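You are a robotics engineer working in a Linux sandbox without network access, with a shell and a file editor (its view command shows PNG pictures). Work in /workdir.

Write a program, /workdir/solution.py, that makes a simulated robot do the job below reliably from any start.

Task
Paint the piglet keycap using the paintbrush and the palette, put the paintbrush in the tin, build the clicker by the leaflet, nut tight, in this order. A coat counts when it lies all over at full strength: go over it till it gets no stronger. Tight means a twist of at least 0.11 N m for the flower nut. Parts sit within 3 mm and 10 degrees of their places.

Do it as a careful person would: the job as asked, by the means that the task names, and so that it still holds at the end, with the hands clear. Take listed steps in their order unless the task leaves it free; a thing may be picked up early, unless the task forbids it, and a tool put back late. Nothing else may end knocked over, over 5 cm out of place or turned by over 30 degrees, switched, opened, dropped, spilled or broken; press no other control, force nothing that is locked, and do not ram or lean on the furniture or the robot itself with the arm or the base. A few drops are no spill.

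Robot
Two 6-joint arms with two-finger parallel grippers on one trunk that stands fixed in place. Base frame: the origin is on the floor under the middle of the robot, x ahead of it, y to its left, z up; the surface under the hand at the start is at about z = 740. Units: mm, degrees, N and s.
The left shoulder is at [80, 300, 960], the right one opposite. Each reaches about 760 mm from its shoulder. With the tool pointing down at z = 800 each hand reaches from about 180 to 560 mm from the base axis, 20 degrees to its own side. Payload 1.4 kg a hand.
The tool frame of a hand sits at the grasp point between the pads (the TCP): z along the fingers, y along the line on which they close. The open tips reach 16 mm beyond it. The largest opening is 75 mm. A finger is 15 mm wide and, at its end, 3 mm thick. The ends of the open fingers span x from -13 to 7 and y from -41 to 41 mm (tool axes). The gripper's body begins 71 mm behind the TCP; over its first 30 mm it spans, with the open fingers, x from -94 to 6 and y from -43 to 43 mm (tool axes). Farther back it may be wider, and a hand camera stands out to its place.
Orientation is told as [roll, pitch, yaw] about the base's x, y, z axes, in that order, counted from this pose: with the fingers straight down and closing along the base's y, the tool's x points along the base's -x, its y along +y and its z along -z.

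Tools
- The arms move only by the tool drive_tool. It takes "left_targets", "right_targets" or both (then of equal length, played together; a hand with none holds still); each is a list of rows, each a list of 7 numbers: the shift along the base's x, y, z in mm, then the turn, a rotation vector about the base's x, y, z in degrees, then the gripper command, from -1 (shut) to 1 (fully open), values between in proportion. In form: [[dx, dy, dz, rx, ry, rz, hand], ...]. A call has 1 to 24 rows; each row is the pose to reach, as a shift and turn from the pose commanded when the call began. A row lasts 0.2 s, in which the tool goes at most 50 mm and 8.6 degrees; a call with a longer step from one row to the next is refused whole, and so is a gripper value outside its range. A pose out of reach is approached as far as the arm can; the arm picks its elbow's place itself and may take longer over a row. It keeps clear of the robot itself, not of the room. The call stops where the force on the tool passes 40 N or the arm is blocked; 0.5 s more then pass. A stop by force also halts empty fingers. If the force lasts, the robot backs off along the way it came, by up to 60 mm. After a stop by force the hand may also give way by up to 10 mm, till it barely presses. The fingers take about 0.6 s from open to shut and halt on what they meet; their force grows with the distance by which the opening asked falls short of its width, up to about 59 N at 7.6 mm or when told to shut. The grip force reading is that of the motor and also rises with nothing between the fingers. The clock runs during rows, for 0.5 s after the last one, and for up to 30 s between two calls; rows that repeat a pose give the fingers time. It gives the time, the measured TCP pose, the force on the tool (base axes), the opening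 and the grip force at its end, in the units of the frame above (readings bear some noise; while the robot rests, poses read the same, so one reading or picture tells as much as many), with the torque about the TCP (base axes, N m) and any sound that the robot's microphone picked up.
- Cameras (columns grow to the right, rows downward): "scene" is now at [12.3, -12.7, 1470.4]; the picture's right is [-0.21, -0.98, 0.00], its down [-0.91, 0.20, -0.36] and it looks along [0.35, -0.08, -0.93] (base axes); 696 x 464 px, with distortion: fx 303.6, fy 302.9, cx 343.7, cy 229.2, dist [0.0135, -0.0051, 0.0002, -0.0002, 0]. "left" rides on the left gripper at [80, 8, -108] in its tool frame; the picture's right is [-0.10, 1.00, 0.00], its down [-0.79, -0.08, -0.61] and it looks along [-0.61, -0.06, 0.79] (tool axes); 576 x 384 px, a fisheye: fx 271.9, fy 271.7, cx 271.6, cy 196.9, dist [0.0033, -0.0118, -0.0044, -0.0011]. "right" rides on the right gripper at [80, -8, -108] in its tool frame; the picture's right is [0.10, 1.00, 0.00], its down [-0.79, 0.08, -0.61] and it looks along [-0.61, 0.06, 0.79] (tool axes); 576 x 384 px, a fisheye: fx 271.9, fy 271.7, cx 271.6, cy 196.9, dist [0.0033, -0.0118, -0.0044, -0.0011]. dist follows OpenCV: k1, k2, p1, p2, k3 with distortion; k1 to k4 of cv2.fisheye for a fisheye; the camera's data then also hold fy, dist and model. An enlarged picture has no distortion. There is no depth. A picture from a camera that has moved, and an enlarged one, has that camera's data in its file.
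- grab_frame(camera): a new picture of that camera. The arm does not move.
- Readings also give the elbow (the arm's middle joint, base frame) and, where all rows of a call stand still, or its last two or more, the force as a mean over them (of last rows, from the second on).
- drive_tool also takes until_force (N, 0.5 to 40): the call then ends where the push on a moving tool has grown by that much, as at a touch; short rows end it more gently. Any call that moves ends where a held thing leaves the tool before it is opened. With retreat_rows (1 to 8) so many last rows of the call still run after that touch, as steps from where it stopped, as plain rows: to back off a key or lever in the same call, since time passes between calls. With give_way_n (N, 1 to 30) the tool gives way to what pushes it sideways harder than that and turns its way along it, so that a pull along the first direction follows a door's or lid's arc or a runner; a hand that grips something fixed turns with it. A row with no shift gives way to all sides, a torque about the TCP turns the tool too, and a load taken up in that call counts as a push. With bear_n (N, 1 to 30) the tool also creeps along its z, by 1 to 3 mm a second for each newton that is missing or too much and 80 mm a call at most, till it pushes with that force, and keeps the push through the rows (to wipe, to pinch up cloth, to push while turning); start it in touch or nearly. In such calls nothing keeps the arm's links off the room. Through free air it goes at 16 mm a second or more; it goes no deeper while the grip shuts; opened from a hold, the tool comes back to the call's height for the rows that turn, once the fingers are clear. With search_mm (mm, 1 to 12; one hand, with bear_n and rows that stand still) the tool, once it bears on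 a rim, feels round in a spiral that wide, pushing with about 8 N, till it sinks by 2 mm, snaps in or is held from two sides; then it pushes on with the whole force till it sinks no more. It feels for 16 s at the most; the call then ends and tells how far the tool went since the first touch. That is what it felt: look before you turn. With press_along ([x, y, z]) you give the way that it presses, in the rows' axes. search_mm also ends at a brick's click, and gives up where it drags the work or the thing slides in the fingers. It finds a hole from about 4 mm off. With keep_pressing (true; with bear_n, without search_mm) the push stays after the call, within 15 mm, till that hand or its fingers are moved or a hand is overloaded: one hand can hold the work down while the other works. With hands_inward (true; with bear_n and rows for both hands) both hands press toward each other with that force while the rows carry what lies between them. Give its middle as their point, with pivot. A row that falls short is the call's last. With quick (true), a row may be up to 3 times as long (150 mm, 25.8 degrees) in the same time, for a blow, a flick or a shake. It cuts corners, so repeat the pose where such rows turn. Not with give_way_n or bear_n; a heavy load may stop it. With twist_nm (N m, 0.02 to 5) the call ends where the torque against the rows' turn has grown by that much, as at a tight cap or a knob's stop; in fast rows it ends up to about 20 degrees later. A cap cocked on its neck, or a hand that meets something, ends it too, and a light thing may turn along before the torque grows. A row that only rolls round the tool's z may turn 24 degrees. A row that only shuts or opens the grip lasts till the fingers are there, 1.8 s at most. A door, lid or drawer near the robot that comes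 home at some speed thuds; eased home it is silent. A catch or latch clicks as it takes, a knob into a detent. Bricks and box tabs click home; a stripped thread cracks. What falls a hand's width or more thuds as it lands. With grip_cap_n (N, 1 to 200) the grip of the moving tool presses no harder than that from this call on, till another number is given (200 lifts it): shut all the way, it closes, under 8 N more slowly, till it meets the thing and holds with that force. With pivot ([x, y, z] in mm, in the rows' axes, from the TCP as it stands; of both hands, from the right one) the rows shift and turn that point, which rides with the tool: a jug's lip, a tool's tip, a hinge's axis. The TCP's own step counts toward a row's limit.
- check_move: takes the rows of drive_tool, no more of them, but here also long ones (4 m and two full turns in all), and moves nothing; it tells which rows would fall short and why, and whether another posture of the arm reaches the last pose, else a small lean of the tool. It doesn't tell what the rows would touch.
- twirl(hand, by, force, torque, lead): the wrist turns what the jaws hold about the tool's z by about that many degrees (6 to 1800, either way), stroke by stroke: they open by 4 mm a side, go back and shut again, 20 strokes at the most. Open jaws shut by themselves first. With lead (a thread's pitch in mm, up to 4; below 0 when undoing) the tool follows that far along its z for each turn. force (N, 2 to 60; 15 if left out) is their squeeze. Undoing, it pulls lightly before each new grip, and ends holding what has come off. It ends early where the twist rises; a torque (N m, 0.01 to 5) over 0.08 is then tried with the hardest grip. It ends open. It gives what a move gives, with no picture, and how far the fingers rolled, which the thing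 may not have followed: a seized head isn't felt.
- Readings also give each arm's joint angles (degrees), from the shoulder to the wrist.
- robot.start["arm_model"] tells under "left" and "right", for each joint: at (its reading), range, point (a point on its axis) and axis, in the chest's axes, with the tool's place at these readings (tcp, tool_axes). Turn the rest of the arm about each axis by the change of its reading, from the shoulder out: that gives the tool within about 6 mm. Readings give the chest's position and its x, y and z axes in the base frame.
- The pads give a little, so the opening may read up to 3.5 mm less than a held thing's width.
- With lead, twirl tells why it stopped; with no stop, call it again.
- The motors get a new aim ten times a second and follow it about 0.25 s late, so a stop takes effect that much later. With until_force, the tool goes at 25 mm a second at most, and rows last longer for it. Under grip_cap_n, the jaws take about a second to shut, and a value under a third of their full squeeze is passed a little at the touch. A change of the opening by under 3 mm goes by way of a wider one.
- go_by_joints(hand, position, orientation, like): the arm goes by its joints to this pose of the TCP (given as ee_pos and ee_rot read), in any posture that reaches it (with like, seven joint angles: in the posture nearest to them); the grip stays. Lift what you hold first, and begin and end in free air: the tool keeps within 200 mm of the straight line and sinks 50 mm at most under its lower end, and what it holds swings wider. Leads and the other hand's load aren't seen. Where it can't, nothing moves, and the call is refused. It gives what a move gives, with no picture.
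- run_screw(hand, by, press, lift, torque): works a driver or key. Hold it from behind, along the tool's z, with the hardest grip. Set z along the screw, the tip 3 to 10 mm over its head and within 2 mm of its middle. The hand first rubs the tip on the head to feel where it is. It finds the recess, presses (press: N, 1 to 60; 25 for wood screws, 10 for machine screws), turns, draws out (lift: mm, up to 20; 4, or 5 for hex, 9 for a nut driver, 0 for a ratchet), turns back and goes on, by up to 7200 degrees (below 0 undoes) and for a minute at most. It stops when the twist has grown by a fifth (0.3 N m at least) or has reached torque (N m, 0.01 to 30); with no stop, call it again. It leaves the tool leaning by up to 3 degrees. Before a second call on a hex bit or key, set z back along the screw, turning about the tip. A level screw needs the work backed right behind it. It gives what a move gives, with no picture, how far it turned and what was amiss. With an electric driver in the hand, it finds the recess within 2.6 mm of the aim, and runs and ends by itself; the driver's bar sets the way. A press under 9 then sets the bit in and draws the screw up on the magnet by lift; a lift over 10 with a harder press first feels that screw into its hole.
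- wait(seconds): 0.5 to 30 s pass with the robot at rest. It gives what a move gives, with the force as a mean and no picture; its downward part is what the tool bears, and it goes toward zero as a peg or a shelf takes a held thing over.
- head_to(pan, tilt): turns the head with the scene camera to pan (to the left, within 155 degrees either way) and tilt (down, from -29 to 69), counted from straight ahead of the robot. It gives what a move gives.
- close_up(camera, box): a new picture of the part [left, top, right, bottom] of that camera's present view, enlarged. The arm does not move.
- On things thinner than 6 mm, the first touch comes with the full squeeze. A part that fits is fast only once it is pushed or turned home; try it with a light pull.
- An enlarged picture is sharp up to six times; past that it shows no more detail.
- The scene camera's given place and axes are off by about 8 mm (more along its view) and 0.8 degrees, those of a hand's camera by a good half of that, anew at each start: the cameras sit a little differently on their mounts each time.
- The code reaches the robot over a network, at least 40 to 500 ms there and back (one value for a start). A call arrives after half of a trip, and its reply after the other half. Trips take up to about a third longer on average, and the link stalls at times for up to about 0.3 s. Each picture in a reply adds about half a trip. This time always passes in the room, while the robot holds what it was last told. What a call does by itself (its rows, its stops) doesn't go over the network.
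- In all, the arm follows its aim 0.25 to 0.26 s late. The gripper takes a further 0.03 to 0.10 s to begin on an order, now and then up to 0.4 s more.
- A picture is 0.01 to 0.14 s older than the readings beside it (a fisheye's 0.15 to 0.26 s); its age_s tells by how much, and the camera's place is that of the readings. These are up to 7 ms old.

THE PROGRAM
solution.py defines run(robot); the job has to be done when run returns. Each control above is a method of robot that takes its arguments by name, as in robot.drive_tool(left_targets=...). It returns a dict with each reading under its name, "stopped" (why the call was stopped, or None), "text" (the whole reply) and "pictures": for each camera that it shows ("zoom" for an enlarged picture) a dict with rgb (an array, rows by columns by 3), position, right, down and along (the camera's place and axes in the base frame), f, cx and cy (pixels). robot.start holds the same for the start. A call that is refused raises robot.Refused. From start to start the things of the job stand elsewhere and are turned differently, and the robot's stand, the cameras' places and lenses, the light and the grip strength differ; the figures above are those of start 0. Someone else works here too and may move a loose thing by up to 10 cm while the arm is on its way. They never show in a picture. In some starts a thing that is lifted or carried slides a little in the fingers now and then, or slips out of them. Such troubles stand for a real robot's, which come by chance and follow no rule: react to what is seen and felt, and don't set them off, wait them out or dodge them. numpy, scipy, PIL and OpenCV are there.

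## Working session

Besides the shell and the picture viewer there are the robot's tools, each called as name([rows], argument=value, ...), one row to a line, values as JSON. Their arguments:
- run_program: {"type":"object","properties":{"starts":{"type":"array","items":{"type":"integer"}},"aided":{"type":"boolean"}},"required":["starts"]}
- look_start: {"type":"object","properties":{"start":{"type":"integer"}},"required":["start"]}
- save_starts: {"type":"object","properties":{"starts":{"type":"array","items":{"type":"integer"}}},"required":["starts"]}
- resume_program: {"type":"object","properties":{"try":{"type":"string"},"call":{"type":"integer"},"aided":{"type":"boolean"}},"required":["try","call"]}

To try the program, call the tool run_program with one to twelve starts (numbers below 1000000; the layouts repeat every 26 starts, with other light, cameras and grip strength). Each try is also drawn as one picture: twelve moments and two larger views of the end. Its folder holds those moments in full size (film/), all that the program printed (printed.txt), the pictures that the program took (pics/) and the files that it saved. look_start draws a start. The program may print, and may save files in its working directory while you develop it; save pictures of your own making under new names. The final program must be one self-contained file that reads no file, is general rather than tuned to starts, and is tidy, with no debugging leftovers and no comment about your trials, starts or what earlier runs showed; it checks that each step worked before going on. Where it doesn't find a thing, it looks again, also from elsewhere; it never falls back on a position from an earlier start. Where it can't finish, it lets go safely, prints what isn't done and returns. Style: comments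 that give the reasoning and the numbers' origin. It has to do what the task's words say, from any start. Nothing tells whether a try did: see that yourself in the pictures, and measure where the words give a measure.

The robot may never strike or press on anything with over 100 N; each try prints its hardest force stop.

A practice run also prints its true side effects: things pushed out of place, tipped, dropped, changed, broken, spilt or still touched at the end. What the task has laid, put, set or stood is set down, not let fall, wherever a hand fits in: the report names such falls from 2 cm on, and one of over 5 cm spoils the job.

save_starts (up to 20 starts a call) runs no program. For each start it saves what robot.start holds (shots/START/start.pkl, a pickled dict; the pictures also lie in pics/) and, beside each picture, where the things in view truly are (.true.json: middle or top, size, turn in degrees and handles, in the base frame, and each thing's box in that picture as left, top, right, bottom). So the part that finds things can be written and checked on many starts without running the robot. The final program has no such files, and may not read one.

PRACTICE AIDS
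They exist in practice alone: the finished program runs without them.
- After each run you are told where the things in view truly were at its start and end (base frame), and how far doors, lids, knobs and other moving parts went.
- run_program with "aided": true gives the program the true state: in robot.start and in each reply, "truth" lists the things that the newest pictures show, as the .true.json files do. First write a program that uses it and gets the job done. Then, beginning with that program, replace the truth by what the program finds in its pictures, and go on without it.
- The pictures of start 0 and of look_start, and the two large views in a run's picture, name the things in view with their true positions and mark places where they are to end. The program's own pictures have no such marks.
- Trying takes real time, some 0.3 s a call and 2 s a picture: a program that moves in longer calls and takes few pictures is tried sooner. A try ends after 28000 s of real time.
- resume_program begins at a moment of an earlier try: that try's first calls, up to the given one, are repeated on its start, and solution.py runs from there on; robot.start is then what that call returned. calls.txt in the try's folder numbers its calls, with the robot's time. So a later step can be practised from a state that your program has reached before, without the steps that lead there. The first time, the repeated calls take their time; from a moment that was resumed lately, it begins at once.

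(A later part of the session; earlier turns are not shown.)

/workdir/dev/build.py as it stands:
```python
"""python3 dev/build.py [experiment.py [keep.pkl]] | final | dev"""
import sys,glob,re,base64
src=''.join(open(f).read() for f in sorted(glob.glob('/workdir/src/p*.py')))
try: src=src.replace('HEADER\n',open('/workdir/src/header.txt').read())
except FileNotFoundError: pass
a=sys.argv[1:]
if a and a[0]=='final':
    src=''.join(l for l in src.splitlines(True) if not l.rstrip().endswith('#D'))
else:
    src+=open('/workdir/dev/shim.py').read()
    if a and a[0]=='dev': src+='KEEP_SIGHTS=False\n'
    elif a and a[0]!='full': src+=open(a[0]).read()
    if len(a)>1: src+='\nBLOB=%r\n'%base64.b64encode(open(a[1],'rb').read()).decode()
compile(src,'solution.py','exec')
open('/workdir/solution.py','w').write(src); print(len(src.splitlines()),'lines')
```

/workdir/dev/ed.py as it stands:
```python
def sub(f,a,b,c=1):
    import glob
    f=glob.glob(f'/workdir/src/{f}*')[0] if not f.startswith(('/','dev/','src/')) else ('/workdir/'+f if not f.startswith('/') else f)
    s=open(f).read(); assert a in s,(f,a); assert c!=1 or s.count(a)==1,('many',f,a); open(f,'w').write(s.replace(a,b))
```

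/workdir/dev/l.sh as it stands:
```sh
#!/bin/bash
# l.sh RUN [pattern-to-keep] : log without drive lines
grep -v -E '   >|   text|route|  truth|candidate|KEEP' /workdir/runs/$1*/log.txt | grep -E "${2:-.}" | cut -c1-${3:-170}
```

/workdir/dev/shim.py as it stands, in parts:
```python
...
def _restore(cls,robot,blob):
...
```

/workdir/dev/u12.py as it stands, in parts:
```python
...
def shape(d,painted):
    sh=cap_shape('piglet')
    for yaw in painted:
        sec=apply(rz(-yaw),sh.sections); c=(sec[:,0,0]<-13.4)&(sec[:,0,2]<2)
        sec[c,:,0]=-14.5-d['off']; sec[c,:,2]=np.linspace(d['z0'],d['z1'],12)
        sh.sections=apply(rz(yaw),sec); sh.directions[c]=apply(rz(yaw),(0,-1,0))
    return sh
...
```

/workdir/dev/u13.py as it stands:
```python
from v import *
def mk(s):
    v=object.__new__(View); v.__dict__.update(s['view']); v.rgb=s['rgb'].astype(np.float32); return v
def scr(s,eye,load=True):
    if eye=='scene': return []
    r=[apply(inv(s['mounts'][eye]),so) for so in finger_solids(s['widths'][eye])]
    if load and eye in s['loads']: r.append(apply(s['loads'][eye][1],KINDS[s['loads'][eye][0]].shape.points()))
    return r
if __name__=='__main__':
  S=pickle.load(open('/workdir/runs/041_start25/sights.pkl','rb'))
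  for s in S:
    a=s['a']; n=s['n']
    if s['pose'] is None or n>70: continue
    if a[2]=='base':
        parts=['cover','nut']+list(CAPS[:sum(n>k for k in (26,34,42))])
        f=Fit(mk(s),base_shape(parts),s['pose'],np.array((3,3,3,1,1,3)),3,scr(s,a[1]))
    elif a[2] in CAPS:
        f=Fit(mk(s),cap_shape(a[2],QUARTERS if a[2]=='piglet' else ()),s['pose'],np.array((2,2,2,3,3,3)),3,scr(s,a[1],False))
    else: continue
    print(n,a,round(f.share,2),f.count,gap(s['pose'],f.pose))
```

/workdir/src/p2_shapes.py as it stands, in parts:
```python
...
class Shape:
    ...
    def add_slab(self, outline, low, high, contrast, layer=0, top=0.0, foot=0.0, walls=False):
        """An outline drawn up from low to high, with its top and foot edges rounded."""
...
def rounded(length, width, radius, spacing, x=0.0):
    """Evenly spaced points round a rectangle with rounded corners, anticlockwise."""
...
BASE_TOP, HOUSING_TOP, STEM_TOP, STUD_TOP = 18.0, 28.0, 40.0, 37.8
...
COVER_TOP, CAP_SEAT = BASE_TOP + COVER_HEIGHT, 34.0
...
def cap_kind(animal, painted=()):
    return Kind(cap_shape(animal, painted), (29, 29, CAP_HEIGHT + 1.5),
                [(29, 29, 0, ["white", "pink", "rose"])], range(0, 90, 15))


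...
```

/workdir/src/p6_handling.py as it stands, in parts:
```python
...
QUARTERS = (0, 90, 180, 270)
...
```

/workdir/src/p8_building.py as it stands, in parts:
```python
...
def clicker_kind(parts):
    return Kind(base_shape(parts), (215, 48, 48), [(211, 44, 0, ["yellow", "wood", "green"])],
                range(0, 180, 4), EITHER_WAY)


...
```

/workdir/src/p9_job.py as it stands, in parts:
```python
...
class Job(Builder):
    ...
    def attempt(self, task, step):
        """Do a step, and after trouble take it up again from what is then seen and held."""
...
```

View /workdir/view/a.png

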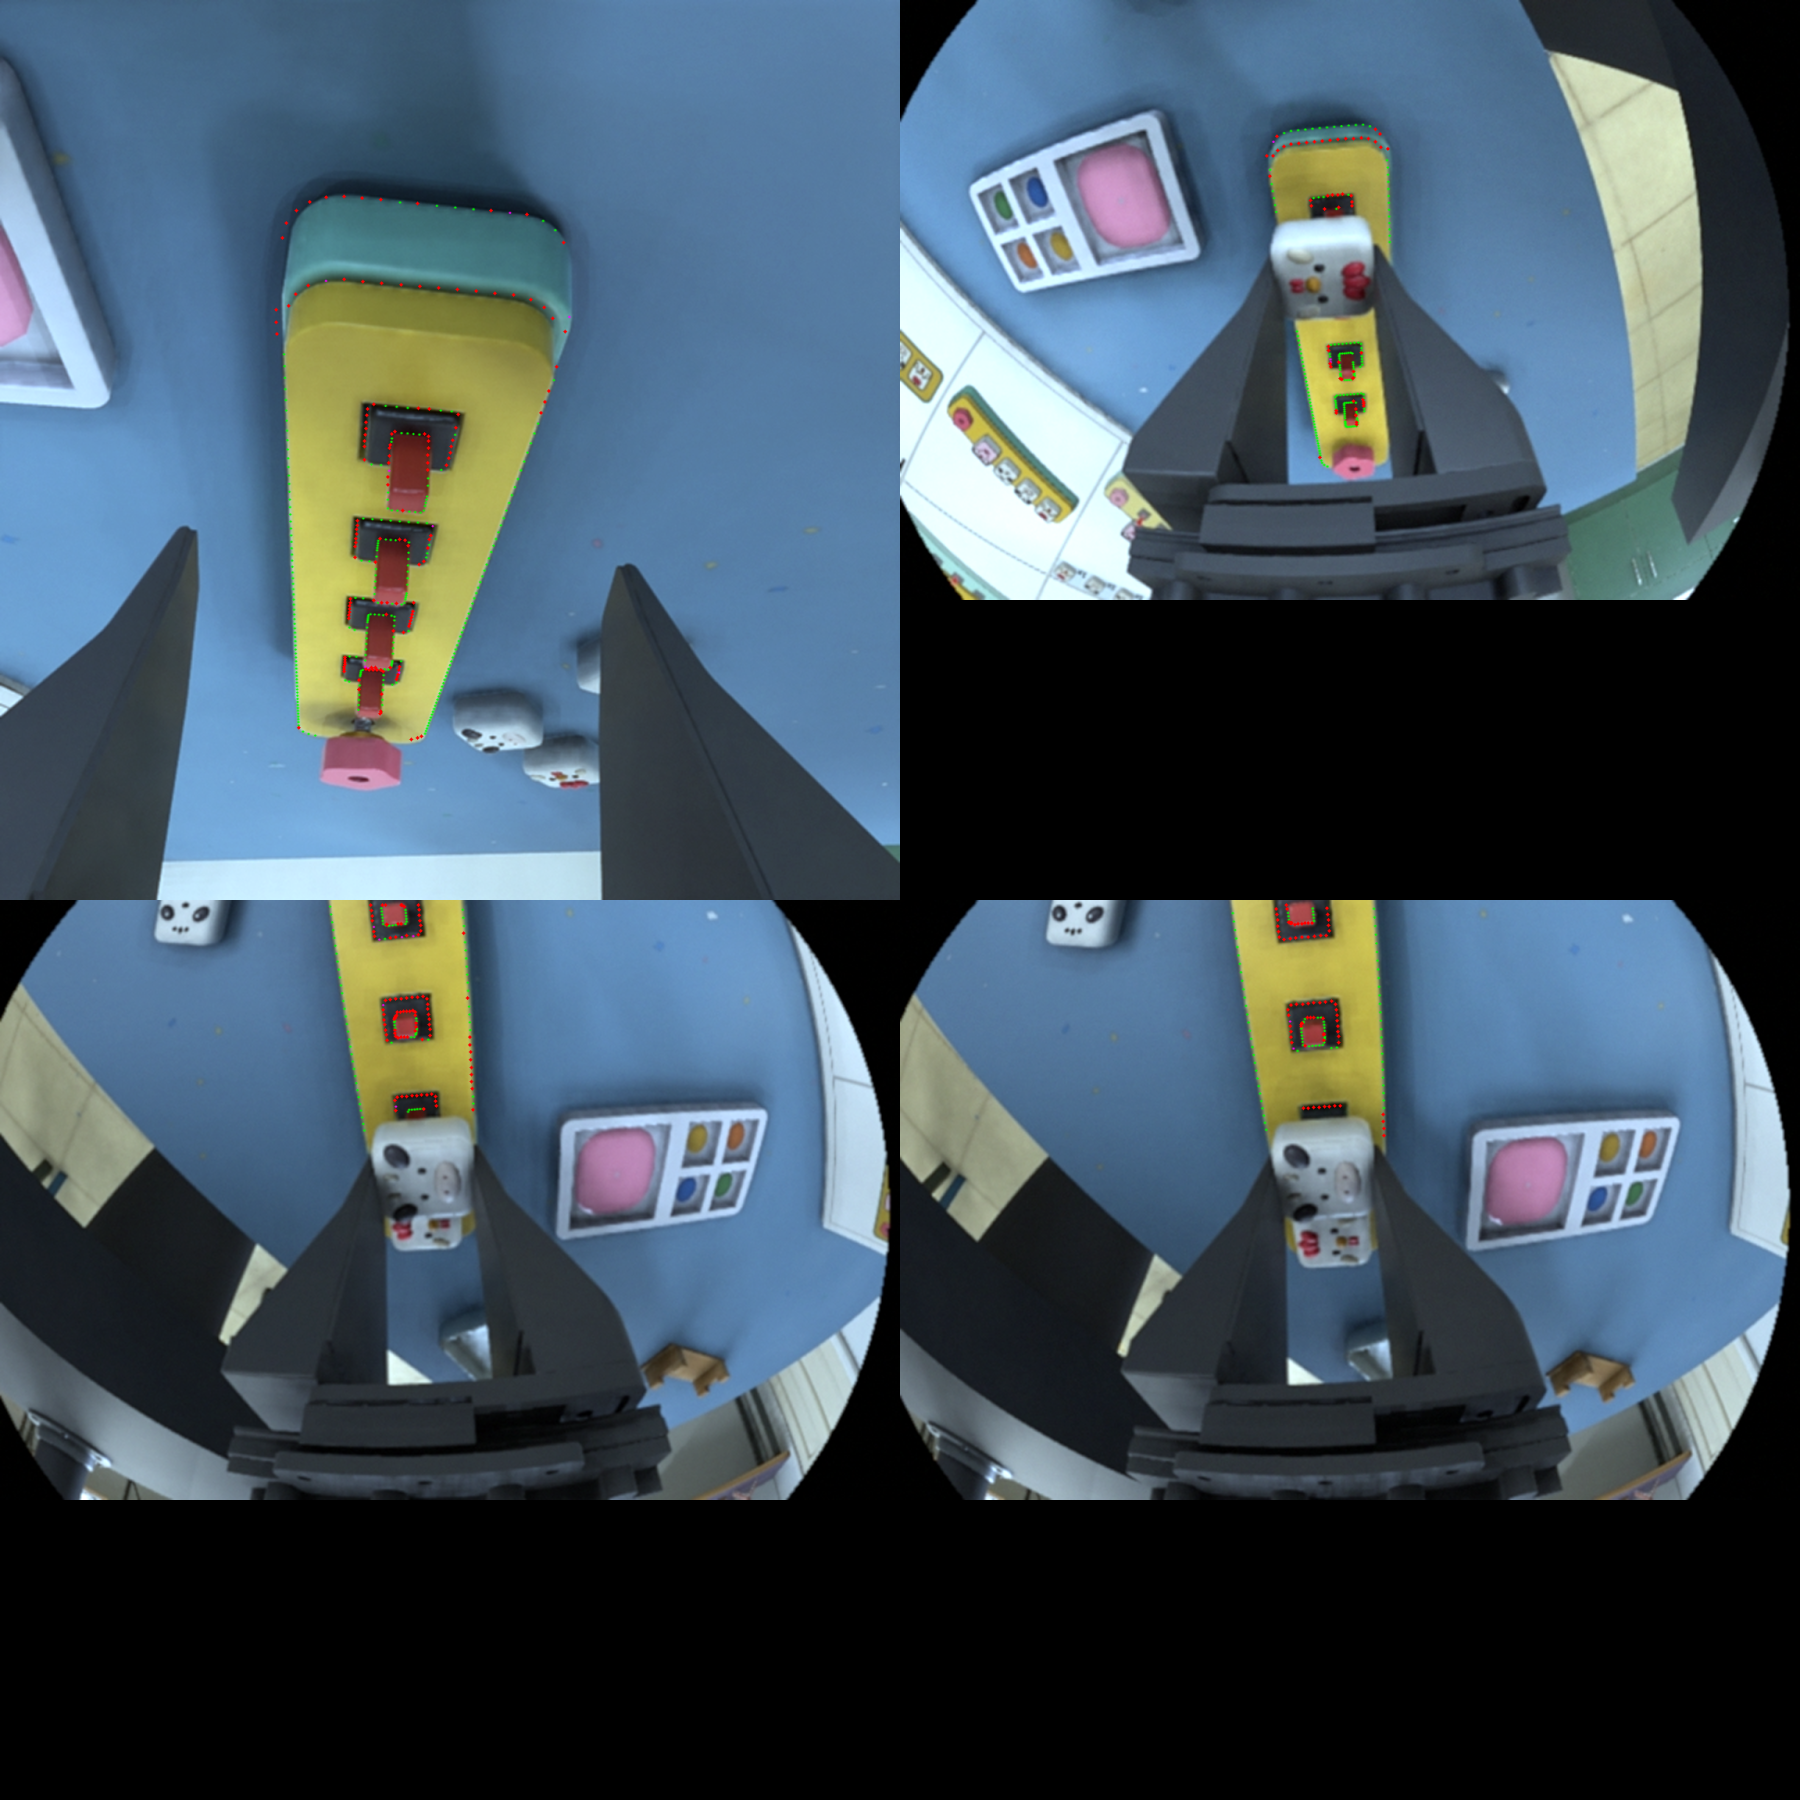

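```bash
cd /workdir/dev; cat > /tmp/e.py <<'EOF'
from ed import sub
sub('p2','''            shape.add_slab(rounded(15.6, 15.6, 1, 2, x), COVER_TOP if covered else BASE_TOP,
                           HOUSING_TOP, (0, -1, 0), 2, top=1, walls=not covered)
''','''            if covered:     # the dark housing and the hole round it show as one
                shape.add_slab(rounded(17.3, 17.3, 1, 2, x), COVER_TOP, HOUSING_TOP, (0, -1, 0), 2,
                               top=2)
            else:
                shape.add_slab(rounded(15.6, 15.6, 1, 2, x), BASE_TOP, HOUSING_TOP, (0, -1, 0), 2,
                               top=1, walls=True)
''')
EOF
PYTHONPATH=. python3 /tmp/e.py; python3 u13.py | grep base | head -14
```

```text
1 ('see', 'right', 'base') 0.64 279 [ 0.21 -0.09 -0.03 -0.18  0.05  0.01]
2 ('see', 'right', 'base') 0.62 273 [ 0.26 -0.05 -0.05 -0.11  0.04  0.01]
3 ('see', 'left', 'base') 0.82 147 [ 0.24 -0.16 -0.4  -0.2  -0.16  0.05]
22 ('see', 'left', 'base') 0.84 205 [ 0.35 -0.16 -0.07 -0.25  0.41  0.01]
24 ('see', 'left', 'base') 0.78 190 [ 0.21 -0.26 -0.02 -0.45  0.45 -0.04]
30 ('see', 'left', 'base') 0.75 150 [ 0.74 -0.11  0.48 -0.09 -0.41  0.  ]
32 ('see', 'left', 'base') 0.76 139 [ 0.58 -0.09  0.14 -0.15 -0.52 -0.01]
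38 ('see', 'left', 'base') 0.8 165 [ 0.01  0.    0.03  0.05 -0.    0.01]
40 ('see', 'left', 'base') 0.8 152 [-0.76 -0.03 -0.05 -0.03 -0.13  0.03]
48 ('not there', 'left', 'base') 0.84 81 [ 0.04  0.04 -0.38  0.03  0.14  0.02]
49 ('candidate', 'left', 'base') 0.85 81 [ 0.08  0.09 -0.41  0.1   0.1  -0.  ]
50 ('candidate', 'scene', 'base') 0.71 204 [-0.5   0.94  1.66  1.01  0.07 -0.03]
51 ('candidate', 'scene', 'base') 0.26 70 [ 0.05  1.    1.36  0.   -0.45  0.33]
52 ('candidate', 'scene', 'base') 0.29 79 [ 0.01 -0.21  0.3  -0.04 -0.1  -0.05]
```

```bash
cd /workdir; cat > dev/x24.py <<'EOF'

def experiment(robot):
    job=_restore(Job,robot,BLOB); job.kinds['base']=clicker_kind(job.parts)
    job.kinds['piglet']=cap_kind('piglet',QUARTERS)
    steps=list(job.steps())[-2:]
    while steps and job.attempt(*steps[0]):
        del steps[0]; job.done(steps)
EOF
python3 dev/build.py dev/x24.py runs/041_start25/keep_2.pkl
```

```text
2261 lines
```

resume_program(try="041_start25", call=614, aided=true)

```text
start 25: the program ran to its end; ended at 1347 s after 29 calls; force stops 0; side effects: none; picture: runs/042_start25/film.png
truly, at the start (base frame, mm): paintbrush middle [385.0, -336.0, 762.0], turned 28.0 degrees; piglet keycap middle [383.0, 106.0, 747.0], turned -23.0 degrees; palette middle [410.0, -93.0, 745.0], turned -26.0 degrees; tin top [267.0, -255.0, 744.0], turned -94.0 degrees; clicker base middle [306.0, 28.0, 759.0], turned -169.0 degrees; clicker cover middle [473.0, 226.0, 744.0], turned -80.0 degrees; flower nut middle [343.0, 368.0, 747.0], turned -42.0 degrees; hen keycap middle [350.0, 240.0, 747.0], turned 10.0 degrees; cow keycap middle [361.0, 183.0, 747.0], turned -88.0 degrees; panda keycap middle [299.0, 140.0, 747.0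], turned 128.0 degrees; brush rest middle [387.0, -340.0, 752.0], turned -62.0 degrees; tin middle [267.0, -255.0, 749.0], turned -94.0 degrees; first switch stem middle [383.0, 42.0, 774.0], slid to -0.0 (shut 0.0, open 3.0); second switch stem middle [345.0, 35.0, 774.0], slid to -0.0 (shut 0.0, open 3.0); third switch stem middle [308.0, 28.0, 774.0], slid to -0.0 (shut 0.0, open 3.0); fourth switch stem middle [271.0, 21.0, 774.0], slid to -0.0 (shut 0.0, open 3.0)
truly, at the end (base frame, mm): paintbrush middle [264.0, -256.0, 749.0], turned -3.0 degrees; piglet keycap middle [360.0, 78.0, 781.0], turned 60.0 degrees; palette middle [410.0, -93.0, 745.0], turned -26.0 degrees; tin top [263.0, -254.0, 744.0], turned -94.0 degrees; clicker base middle [342.0, 47.0, 759.0], turned 60.0 degrees; clicker cover middle [343.0, 47.0, 762.0], turned 60.0 degrees; flower nut middle [385.0, 120.0, 774.0], turned -105.0 degrees; hen keycap middle [303.0, -21.0, 781.0], turned 60.0 degrees; cow keycap middle [322.0, 12.0, 781.0], turned 60.0 degrees; panda keycap middle [341.0, 45.0, 781.0], turned 60.0 degrees; brush rest middle [387.0, -340.0, 752.0], turned -62.0 degrees; tin middle [263.0, -254.0, 749.0], turned -94.0 degrees
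truly, parts that move: first switch stem slides from 0 (shut) to 3 (open) mm: -0 at the start, -0 to 3 on the way, -0 at the end; second switch stem slides from 0 (shut) to 3 (open) mm: -0 at the start, -0 to 3 on the way, -0 at the end; third switch stem slides from 0 (shut) to 3 (open) mm: -0 at the start, -0 to 3 on the way, -0 at the end; fourth switch stem slides from 0 (shut) to 3 (open) mm: -0 at the start, -0 to -0 on the way, -0 at the end
```

View /workdir/runs/042_start25/film.png

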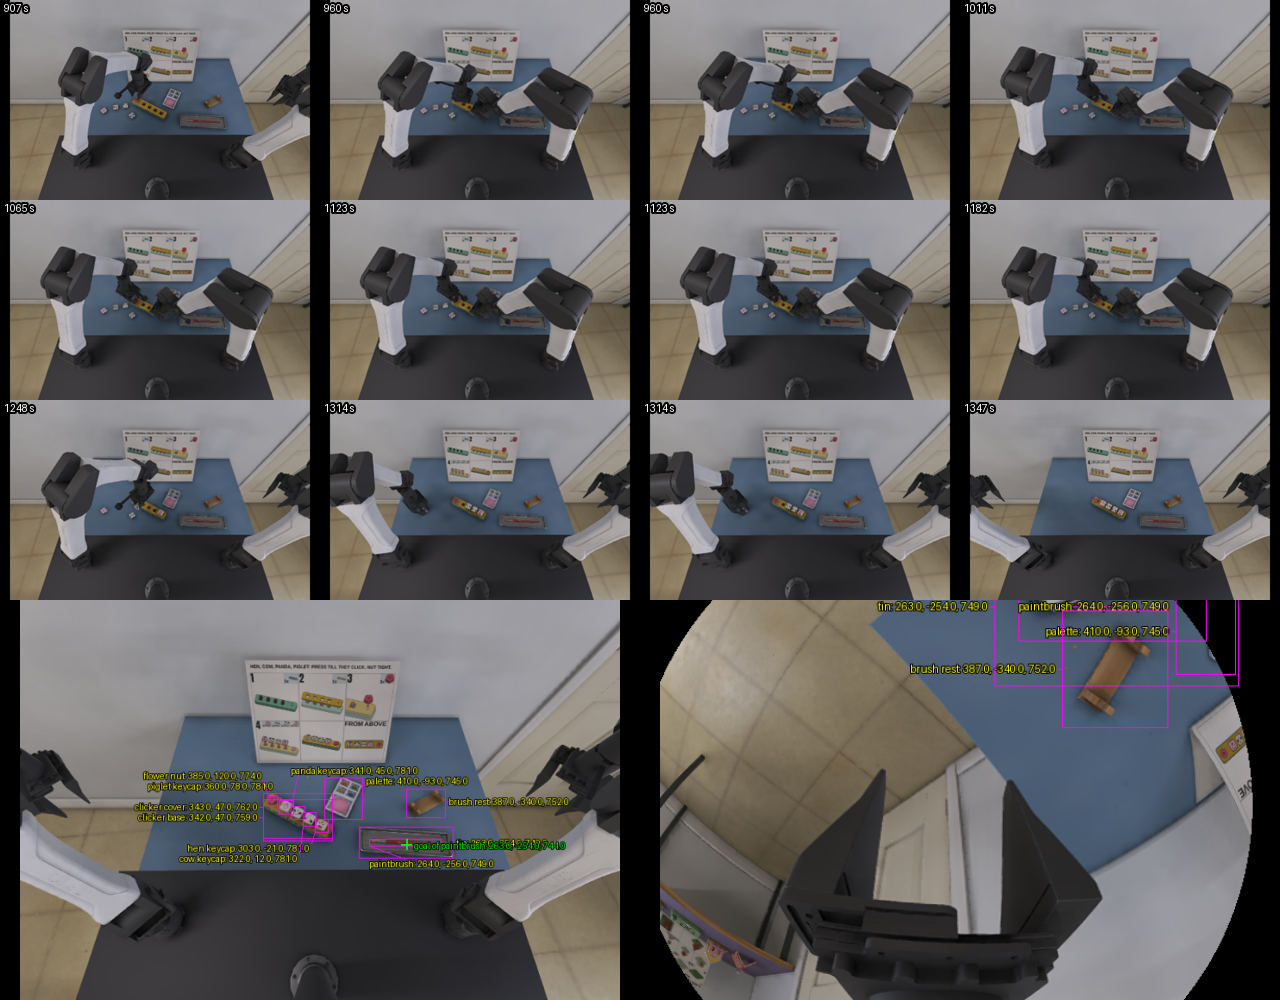

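```bash
cd /workdir; dev/l.sh 042; python3 dev/build.py full
```

```text
[0 1297] STEP click the piglet on 
[3 1305] not there left piglet 0.21 40 [2.21 2.05 1.04 0.3  0.33 0.53] #1
[5 1305] see left piglet share 0.90 seen 1.00 chi 51 [ 9.41 -2.87  2.61  0.82  0.05 -0.22] [0.14 0.14 0.32 0.49 0.32 0.19] #3
[7 1307] see left piglet share 0.88 seen 1.00 chi 3 [-0.26 -0.1   0.48  0.29 -0.31  0.05] [0.11 0.12 0.27 0.31 0.23 0.15] #4
[10 1314] at grasp left piglet [ -0.6   0.   17.6   0.   -0.  180. ] [ 0.62  0.37  0.65 -0.05  0.11  0.08] 
[13 1317] in hand left piglet 0.83 111 [ 0.94  0.09  1.03  0.53  0.06 -0.46] [0.07 0.11 0.1  0.43 0.14 0.26] [ -1.07  -0.09 -16.11  -0.09   0.83 179.54] #5
[16 1325] see left base share 0.82 seen 0.24 chi 2 [-1.78 -0.24 -0.31 -0.05  0.52 -0.08] [0.23 0.58 0.72 1.37 0.57 0.16] #6
[18 1327] in hand left piglet 0.82 109 [-0.01 -0.02 -0.06 -0.1  -0.25  0.19] [0.09 0.13 0.13 0.52 0.2  0.3 ] [ -1.02  -0.07 -16.17   0.29   0.67 179.75] #7
[19 1327] see left base share 0.90 seen 0.23 chi 1 [ 0.48 -0.06  0.28 -0.12  0.09 -0.01] [0.21 0.41 0.62 0.97 0.5  0.15] #8
[21 1331] hover piglet [ 0.09 -0.45 45.33 -0.34 -0.11 -0.15] 
[23 1335] in hand left piglet 0.91 121 [ 0.03 -0.01  0.11 -0.03  0.18 -0.  ] [0.07 0.1  0.1  0.43 0.15 0.25] [ -1.05  -0.05 -16.05   0.01   0.62 179.75] #9
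[23 1335] height [-0.7  -0.77 29.44 -0.37  0.07 -0.15] 
[24 1337] pressed piglet True 29.44 
[27 1340] part left piglet 0.94 182 [ 0.49 -0.49 -1.34  0.16 -0.09  0.07] #10
[27 1340] STEP take the hands away 
[29 1347] END real 38.00
2252 lines
```

```bash
cd /workdir; grep -A8 'hover piglet' runs/042*/log.txt | cut -c1-260; grep -E 'height|pressed' runs/041*/log.txt | cut -c1-150;  grep -A3 ' height ' runs/041*/log.txt | grep truth | cut -c1-200
```

```text
[21 1331] hover piglet [ 0.09 -0.45 45.33 -0.34 -0.11 -0.15] 
[21 1331]   truth piglet [360.0, 78.0, 794.0] 60.00 1 [786.0, 801.0] | est 
[21 1331]   truth base [342.0, 47.0, 759.0] 60.00 0 [740.0, 778.0] | est [336.11  43.78  59.29]
[22 1335]    > drive l 17 [0.1, -0.1, -27.2, 0.0, 0.0, 0.0, -1.0]  => [357.8, 78.4, 786.2] [0.5, -0.1, -117.6] F [-1.3, 0.8, 7.5] T [0.03, 0.24, 0.03] w 28.30 55.70 
[22 1335]    text: left joints allow a turn about the tool's z of: [40.0, -200.0] | heard: snap
[23 1335] in hand left piglet 0.91 121 [ 0.03 -0.01  0.11 -0.03  0.18 -0.  ] [0.07 0.1  0.1  0.43 0.15 0.25] [ -1.05  -0.05 -16.05   0.01   0.62 179.75] #9
[23 1335] height [-0.7  -0.77 29.44 -0.37  0.07 -0.15] 
[23 1335]   truth piglet [360.0, 78.0, 778.0] 60.00 1 [771.0, 786.0] | est 
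[23 1335]   truth base [342.0, 47.0, 759.0] 60.00 0 [740.0, 778.0] | est [336.11  43.78  59.29]
[136 1224] height [ 0.07  0.85 30.59  0.07  0.12  0.01] 
[137 1226] pressed hen True 30.59 
[158 1260] height [-0.45 -0.14 30.28  0.25 -0.12 -0.11] 
[159 1261] pressed cow True 30.28 
[179 1292] height [ 1.57 -0.84 31.1  -0.13 -0.3  -0.45] 
[180 1294] pressed panda True 31.10 
[136 1224]   truth hen [303.0, -21.0, 778.0] 60.00 1 [771.0, 786.0] | est 
[136 1224]   truth base [342.0, 47.0, 759.0] 60.00 0 [740.0, 778.0] | est [336.6   41.75  59.69]
[158 1260]   truth cow [322.0, 12.0, 778.0] 60.00 0 [771.0, 786.0] | est 
[158 1260]   truth base [342.0, 47.0, 759.0] 60.00 0 [740.0, 778.0] | est [336.16  43.15  59.33]
[179 1292]   truth panda [341.0, 45.0, 778.0] 60.00 1 [771.0, 786.0] | est 
[179 1292]   truth base [342.0, 47.0, 759.0] 60.00 0 [740.0, 778.0] | est [336.1   43.75  59.22]
```

run_program(starts=[0,3,5,10,15,21], aided=true)

```text
start 0: the program ran to its end; ended at 226 s after 168 calls; force stops 0; side effects: none; picture: runs/043_start0/film.png
truly, at the start (base frame, mm): paintbrush middle [310.0, -308.0, 762.0], turned 2.0 degrees; piglet keycap middle [246.0, 120.0, 747.0], turned -40.0 degrees; palette middle [400.0, -224.0, 745.0], turned -104.0 degrees; tin top [229.0, -242.0, 744.0], turned -94.0 degrees; clicker base middle [275.0, -48.0, 759.0], turned -4.0 degrees; clicker cover middle [512.0, 285.0, 744.0], turned 163.0 degrees; flower nut middle [244.0, 279.0, 747.0], turned 67.0 degrees; hen keycap middle [354.0, 281.0, 747.0], turned 106.0 degrees; cow keycap middle [388.0, 50.0, 747.0], turned -85.0 degrees; panda keycap middle [209.0, 194.0, 747.0], turned -91.0 degrees; brush rest middle [311.0, -313.0, 752.0], turned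 -88.0 degrees; tin middle [229.0, -242.0, 749.0], turned -94.0 degrees; fourth switch stem middle [311.0, -50.0, 774.0], slid to -0.0 (shut 0.0, open 3.0); third switch stem middle [273.0, -48.0, 774.0], slid to -0.0 (shut 0.0, open 3.0); leaflet middle [582.0, -49.0, 873.0], turned -90.0 degrees; second switch stem middle [235.0, -45.0, 774.0], slid to -0.0 (shut 0.0, open 3.0)
truly, at the end (base frame, mm): paintbrush middle [310.0, -308.0, 762.0], turned 2.0 degrees; piglet keycap middle [246.0, 120.0, 747.0], turned -40.0 degrees; palette middle [400.0, -224.0, 745.0], turned -104.0 degrees; tin top [229.0, -242.0, 744.0], turned -94.0 degrees; clicker base middle [275.0, -48.0, 759.0], turned -4.0 degrees; clicker cover middle [512.0, 285.0, 744.0], turned 163.0 degrees; flower nut middle [244.0, 279.0, 747.0], turned 67.0 degrees; hen keycap middle [354.0, 281.0, 747.0], turned 106.0 degrees; cow keycap middle [388.0, 50.0, 747.0], turned -85.0 degrees; panda keycap middle [209.0, 194.0, 747.0], turned -91.0 degrees; brush rest middle [311.0, -313.0, 752.0], turned -88.0 degrees; tin middle [229.0, -242.0, 749.0], turned -94.0 degrees
truly, parts that move: fourth switch stem slides from 0 (shut) to 3 (open) mm: -0 at the start, -0 to -0 on the way, -0 at the end; third switch stem slides from 0 (shut) to 3 (open) mm: -0 at the start, -0 to -0 on the way, -0 at the end; second switch stem slides from 0 (shut) to 3 (open) mm: -0 at the start, -0 to -0 on the way, -0 at the end; first switch stem slides from 0 (shut) to 3 (open) mm: -0 at the start, -0 to -0 on the way, -0 at the end
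paint the piglet's first wall: the piglet is not where it was
paint the piglet's first wall: the piglet is not where it was
paint the piglet's first wall: the piglet is not where it was
paint the piglet's first wall: the piglet is not where it was
paint the piglet's first wall: the piglet is not where it was
paint the piglet's first wall: the piglet is not where it was
Not done: paint the piglet's first wall; paint the piglet's second wall; paint the piglet's third wall; paint the piglet's fourth wall; put the brush in the tin; lay the piglet down; make room to build; put the cover on; put the nut on; tighten the nut; click the hen on; click the cow on; click the panda on; click the piglet on; take the hands away

start 3: the program ran to its end; ended at 904 s after 419 calls; force stops 1, the hardest at 40 N; side effects: none; picture: runs/043_start3/film.png
truly, at the start (base frame, mm): paintbrush middle [467.0, -361.0, 762.0], turned 2.0 degrees; piglet keycap middle [428.0, -91.0, 747.0], turned -21.0 degrees; palette middle [560.0, -393.0, 745.0], turned -75.0 degrees; tin top [363.0, -374.0, 744.0], turned -96.0 degrees; clicker base middle [518.0, -135.0, 759.0], turned -90.0 degrees; clicker cover middle [351.0, 198.0, 744.0], turned -86.0 degrees; flower nut middle [577.0, 255.0, 747.0], turned 70.0 degrees; hen keycap middle [478.0, 66.0, 747.0], turned 9.0 degrees; cow keycap middle [514.0, 130.0, 747.0], turned 158.0 degrees; panda keycap middle [423.0, 174.0, 747.0], turned -71.0 degrees; tin middle [363.0, -374.0, 749.0], turned -96.0 degrees; brush rest middle [468.0, -366.0, 752.0], turned -88.0 degrees; fourth switch stem middle [518.0, -171.0, 774.0], slid to -0.0 (shut 0.0, open 3.0); third switch stem middle [518.0, -133.0, 774.0],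 slid to -0.0 (shut 0.0, open 3.0); second switch stem middle [518.0, -95.0, 774.0], slid to -0.0 (shut 0.0, open 3.0); first switch stem middle [518.0, -57.0, 774.0], slid to -0.0 (shut 0.0, open 3.0)
truly, at the end (base frame, mm): paintbrush middle [410.0, -192.0, 745.0], turned 41.0 degrees; piglet keycap middle [416.0, 269.0, 747.0], turned 47.0 degrees; palette middle [562.0, -394.0, 745.0], turned -75.0 degrees; tin top [363.0, -374.0, 744.0], turned -96.0 degrees; clicker base middle [518.0, -135.0, 759.0], turned -90.0 degrees; clicker cover middle [351.0, 198.0, 744.0], turned -86.0 degrees; flower nut middle [577.0, 255.0, 747.0], turned 70.0 degrees; hen keycap middle [478.0, 66.0, 747.0], turned 9.0 degrees; cow keycap middle [514.0, 130.0, 747.0], turned 158.0 degrees; panda keycap middle [423.0, 174.0, 747.0], turned -71.0 degrees; tin middle [363.0, -374.0, 749.0], turned -96.0 degrees; brush rest middle [466.0, -365.0, 752.0], turned -88.0 degrees; fourth switch stem middle [518.0, -171.0, 774.0], slid to -0.0 (shut 0.0, open 3.0)
truly, parts that move: fourth switch stem slides from 0 (shut) to 3 (open) mm: -0 at the start, -0 to -0 on the way, -0 at the end; third switch stem slides from 0 (shut) to 3 (open) mm: -0 at the start, -0 to -0 on the way, -0 at the end; second switch stem slides from 0 (shut) to 3 (open) mm: -0 at the start, -0 to -0 on the way, -0 at the end; first switch stem slides from 0 (shut) to 3 (open) mm: -0 at the start, -0 to -0 on the way, -0 at the end
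paint the piglet's first wall: the brush is not where it was
paint the piglet's first wall: the brush is not where it was
paint the piglet's second wall: the coat has stopped short of full strength
paint the piglet's second wall: the coat has stopped short of full strength
paint the piglet's second wall: the coat has stopped short of full strength
paint the piglet's second wall: the right arm was stopped: stopped in row 2 (right hand): the force on the tool passed its limit at 40 N (the readings are from after the stop); the commanded pose is now the measured one
paint the piglet's second wall: no paint is to be seen on the brush
paint the piglet's second wall: no paint is to be seen on the brush
Not done: paint the piglet's second wall; paint the piglet's third wall; paint the piglet's fourth wall; put the brush in the tin; lay the piglet down; make room to build; put the cover on; put the nut on; tighten the nut; click the hen on; click the cow on; click the panda on; click the piglet on; take the hands away

start 5: the program ran to its end; ended at 452 s after 211 calls; force stops 0; side effects: none; picture: runs/043_start5/film.png
truly, at the start (base frame, mm): paintbrush middle [372.0, -278.0, 762.0], turned 0.0 degrees; piglet keycap middle [279.0, -13.0, 747.0], turned 9.0 degrees; palette middle [459.0, -279.0, 745.0], turned -91.0 degrees; tin top [281.0, -339.0, 744.0], turned -91.0 degrees; clicker base middle [469.0, -83.0, 759.0], turned 89.0 degrees; clicker cover middle [524.0, 248.0, 744.0], turned -110.0 degrees; flower nut middle [327.0, 358.0, 747.0], turned 71.0 degrees; hen keycap middle [303.0, 181.0, 747.0], turned -12.0 degrees; cow keycap middle [423.0, 168.0, 747.0], turned -74.0 degrees; panda keycap middle [298.0, 127.0, 747.0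], turned 141.0 degrees; brush rest middle [372.0, -283.0, 752.0], turned -90.0 degrees; tin middle [281.0, -339.0, 749.0], turned -91.0 degrees; first switch stem middle [468.0, -161.0, 774.0], slid to -0.0 (shut 0.0, open 3.0); second switch stem middle [468.0, -123.0, 774.0], slid to -0.0 (shut 0.0, open 3.0); third switch stem middle [469.0, -85.0, 774.0], slid to -0.0 (shut 0.0, open 3.0); fourth switch stem middle [470.0, -47.0, 774.0], slid to -0.0 (shut 0.0, open 3.0)
truly, at the end (base frame, mm): paintbrush middle [341.0, -110.0, 745.0], turned -153.0 degrees; piglet keycap middle [386.0, 346.0, 747.0], turned 87.0 degrees; palette middle [459.0, -279.0, 745.0], turned -91.0 degrees; tin top [281.0, -339.0, 744.0], turned -91.0 degrees; clicker base middle [469.0, -83.0, 759.0], turned 89.0 degrees; clicker cover middle [524.0, 248.0, 744.0], turned -110.0 degrees; flower nut middle [327.0, 358.0, 747.0], turned 71.0 degrees; hen keycap middle [303.0, 181.0, 747.0], turned -12.0 degrees; cow keycap middle [423.0, 168.0, 747.0], turned -74.0 degrees; panda keycap middle [298.0, 127.0, 747.0], turned 141.0 degrees; tin middle [281.0, -339.0, 749.0], turned -91.0 degrees; brush rest middle [373.0, -283.0, 752.0], turned -90.0 degrees; first switch stem middle [468.0, -161.0, 774.0], slid to -0.0 (shut 0.0, open 3.0)
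truly, parts that move: first switch stem slides from 0 (shut) to 3 (open) mm: -0 at the start, -0 to -0 on the way, -0 at the end; second switch stem slides from 0 (shut) to 3 (open) mm: -0 at the start, -0 to -0 on the way, -0 at the end; third switch stem slides from 0 (shut) to 3 (open) mm: -0 at the start, -0 to -0 on the way, -0 at the end; fourth switch stem slides from 0 (shut) to 3 (open) mm: -0 at the start, -0 to -0 on the way, -0 at the end
paint the piglet's first wall: the coat has stopped short of full strength
paint the piglet's first wall: the coat has stopped short of full strength
paint the piglet's first wall: no paint is to be seen on the brush
paint the piglet's first wall: the palette is not where it was
paint the piglet's first wall: the palette is not where it was
paint the piglet's first wall: the palette is not where it was
Not done: paint the piglet's first wall; paint the piglet's second wall; paint the piglet's third wall; paint the piglet's fourth wall; put the brush in the tin; lay the piglet down; make room to build; put the cover on; put the nut on; tighten the nut; click the hen on; click the cow on; click the panda on; click the piglet on; take the hands away

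start 10: the program ran to its end; ended at 1408 s after 737 calls; force stops 0; side effects: none; picture: runs/043_start10/film.png
truly, at the start (base frame, mm): paintbrush middle [415.0, -327.0, 762.0], turned 26.0 degrees; piglet keycap middle [336.0, 28.0, 747.0], turned 104.0 degrees; palette middle [384.0, -134.0, 745.0], turned -129.0 degrees; tin top [212.0, -326.0, 744.0], turned 95.0 degrees; clicker base middle [211.0, -26.0, 759.0], turned -91.0 degrees; clicker cover middle [502.0, 200.0, 744.0], turned 3.0 degrees; flower nut middle [266.0, 150.0, 747.0], turned -80.0 degrees; hen keycap middle [383.0, 111.0, 747.0], turned -66.0 degrees; cow keycap middle [434.0, -22.0, 747.0], turned -113.0 degrees; panda keycap middle [237.0, 208.0, 747.0], turned -152.0 degrees; brush rest middle [418.0, -331.0, 752.0], turned -64.0 degrees; tin middle [212.0, -326.0, 749.0], turned 95.0 degrees; leaflet middle [581.0, -103.0, 873.0], turned -90.0 degrees; first switch stem middle [212.0, 52.0, 774.0], slid to -0.0 (shut 0.0, open 3.0)
truly, at the end (base frame, mm): paintbrush middle [212.0, -328.0, 749.0], turned 5.0 degrees; piglet keycap middle [288.0, -117.0, 781.0], turned -123.0 degrees; palette middle [384.0, -133.0, 745.0], turned -129.0 degrees; tin top [212.0, -326.0, 744.0], turned 95.0 degrees; clicker base middle [307.0, -86.0, 759.0], turned -122.0 degrees; clicker cover middle [307.0, -87.0, 762.0], turned -123.0 degrees; flower nut middle [262.0, -158.0, 774.0], turned -117.0 degrees; hen keycap middle [349.0, -20.0, 781.0], turned -122.0 degrees; cow keycap middle [328.0, -53.0, 781.0], turned -123.0 degrees; panda keycap middle [308.0, -85.0, 781.0], turned -122.0 degrees; tin middle [212.0, -326.0, 749.0], turned 95.0 degrees; brush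 rest middle [417.0, -330.0, 752.0], turned -64.0 degrees
truly, parts that move: first switch stem slides from 0 (shut) to 3 (open) mm: -0 at the start, -0 to 3 on the way, -0 at the end; third switch stem slides from 0 (shut) to 3 (open) mm: -0 at the start, -0 to 3 on the way, -0 at the end; second switch stem slides from 0 (shut) to 3 (open) mm: -0 at the start, -0 to 3 on the way, -0 at the end; fourth switch stem slides from 0 (shut) to 3 (open) mm: -0 at the start, -0 to 3 on the way, -0 at the end
put the nut on: the nut has missed the stud
put the nut on: the nut has missed the stud
put the nut on: the nut has missed the stud
Done.

start 15: the program ran to its end; ended at 844 s after 373 calls; force stops 0; side effects: none; picture: runs/043_start15/film.png
truly, at the start (base frame, mm): paintbrush middle [462.0, -240.0, 762.0], turned 0.0 degrees; piglet keycap middle [531.0, 110.0, 747.0], turned 22.0 degrees; palette middle [555.0, -182.0, 745.0], turned 71.0 degrees; tin top [375.0, -264.0, 744.0], turned -98.0 degrees; clicker base middle [459.0, -35.0, 759.0], turned 18.0 degrees; clicker cover middle [617.0, 365.0, 744.0], turned -79.0 degrees; flower nut middle [389.0, 326.0, 747.0], turned -96.0 degrees; hen keycap middle [378.0, 178.0, 747.0], turned -123.0 degrees; cow keycap middle [539.0, 184.0, 747.0], turned -157.0 degrees; panda keycap middle [322.0, 239.0, 747.0], turned -83.0 degrees; tin middle [375.0, -264.0, 749.0], turned -98.0 degrees; brush rest middle [463.0, -245.0, 752.0], turned -90.0 degrees; first switch stem middle [385.0, -59.0, 774.0], slid to -0.0 (shut 0.0, open 3.0); second switch stem middle [421.0, -47.0, 774.0], slid to -0.0 (shut 0.0, open 3.0); third switch stem middle [457.0, -36.0, 774.0], slid to -0.0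 (shut 0.0, open 3.0); fourth switch stem middle [493.0, -24.0, 774.0], slid to -0.0 (shut 0.0, open 3.0)
truly, at the end (base frame, mm): paintbrush middle [368.0, -265.0, 749.0], turned -7.0 degrees; piglet keycap middle [330.0, 445.0, 747.0], turned -44.0 degrees; palette middle [555.0, -182.0, 745.0], turned 71.0 degrees; tin top [371.0, -263.0, 744.0], turned -97.0 degrees; clicker base middle [354.0, 47.0, 759.0], turned 106.0 degrees; clicker cover middle [668.0, 341.0, 744.0], turned -80.0 degrees; flower nut middle [389.0, 326.0, 747.0], turned -96.0 degrees; hen keycap middle [378.0, 178.0, 747.0], turned -123.0 degrees; cow keycap middle [539.0, 184.0, 747.0], turned -157.0 degrees; panda keycap middle [322.0, 239.0, 747.0], turned -83.0 degrees; tin middle [371.0, -263.0, 749.0], turned -97.0 degrees; brush rest middle [462.0, -245.0, 752.0], turned -90.0 degrees
truly, parts that move: first switch stem slides from 0 (shut) to 3 (open) mm: -0 at the start, -0 to -0 on the way, -0 at the end; second switch stem slides from 0 (shut) to 3 (open) mm: -0 at the start, -0 to -0 on the way, -0 at the end; third switch stem slides from 0 (shut) to 3 (open) mm: -0 at the start, -0 to -0 on the way, -0 at the end; fourth switch stem slides from 0 (shut) to 3 (open) mm: -0 at the start, -0 to -0 on the way, -0 at the end
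put the cover on: the cover has been moved
put the cover on: the cover is out of reach
put the cover on: the cover is out of reach
put the cover on: the cover is out of reach
put the cover on: the cover is out of reach
put the cover on: the cover is out of reach
Not done: put the cover on; put the nut on; tighten the nut; click the hen on; click the cow on; click the panda on; click the piglet on; take the hands away

start 21: the program ran to its end; ended at 1487 s after 716 calls; force stops 0; side effects: none; picture: runs/043_start21/film.png
truly, at the start (base frame, mm): paintbrush middle [552.0, -197.0, 762.0], turned 3.0 degrees; piglet keycap middle [424.0, 190.0, 747.0], turned -119.0 degrees; palette middle [666.0, -218.0, 745.0], turned 95.0 degrees; tin top [346.0, -198.0, 744.0], turned -89.0 degrees; clicker base middle [425.0, -6.0, 759.0], turned -10.0 degrees; clicker cover middle [556.0, 368.0, 744.0], turned -89.0 degrees; flower nut middle [352.0, 332.0, 747.0], turned 135.0 degrees; hen keycap middle [559.0, 179.0, 747.0], turned -82.0 degrees; cow keycap middle [490.0, 250.0, 747.0], turned 50.0 degrees; panda keycap middle [447.0, 370.0, 747.0], turned -137.0 degrees; tin middle [346.0, -198.0, 749.0], turned -89.0 degrees; brush rest middle [553.0, -202.0, 752.0], turned -87.0 degrees; fourth switch stem middle [460.0, -12.0, 774.0], slid to -0.0 (shut 0.0, open 3.0); third switch stem middle [423.0, -6.0, 774.0], slid to -0.0 (shut 0.0, open 3.0); first switch stem middle [348.0, 7.0, 774.0], slid to -0.0 (shut 0.0, open 3.0); second switch stem middle [386.0, 1.0, 774.0], slid to -0.0 (shut 0.0, open 3.0)
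truly, at the end (base frame, mm): paintbrush middle [341.0, -203.0, 748.0], turned 1.0 degrees; piglet keycap middle [378.0, 112.0, 781.0], turned 88.0 degrees; palette middle [666.0, -218.0, 745.0], turned 95.0 degrees; tin top [342.0, -198.0, 744.0], turned -89.0 degrees; clicker base middle [376.0, 76.0, 759.0], turned 88.0 degrees; clicker cover middle [377.0, 76.0, 762.0], turned 88.0 degrees; flower nut middle [379.0, 161.0, 774.0], turned 84.0 degrees; hen keycap middle [374.0, -2.0, 781.0], turned 88.0 degrees; cow keycap middle [375.0, 36.0, 781.0], turned 88.0 degrees; panda keycap middle [376.0, 74.0, 781.0], turned 88.0 degrees; tin middle [342.0, -198.0, 749.0], turned -89.0 degrees
truly, parts that move: fourth switch stem slides from 0 (shut) to 3 (open) mm: -0 at the start, -0 to 3 on the way, -0 at the end; third switch stem slides from 0 (shut) to 3 (open) mm: -0 at the start, -0 to 3 on the way, -0 at the end; first switch stem slides from 0 (shut) to 3 (open) mm: -0 at the start, -0 to 3 on the way, -0 at the end; second switch stem slides from 0 (shut) to 3 (open) mm: -0 at the start, -0 to 3 on the way, -0 at the end
paint the piglet's first wall: the coat has stopped short of full strength
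paint the piglet's fourth wall: the coat has stopped short of full strength
put the nut on: the nut has missed the stud
Done.
```

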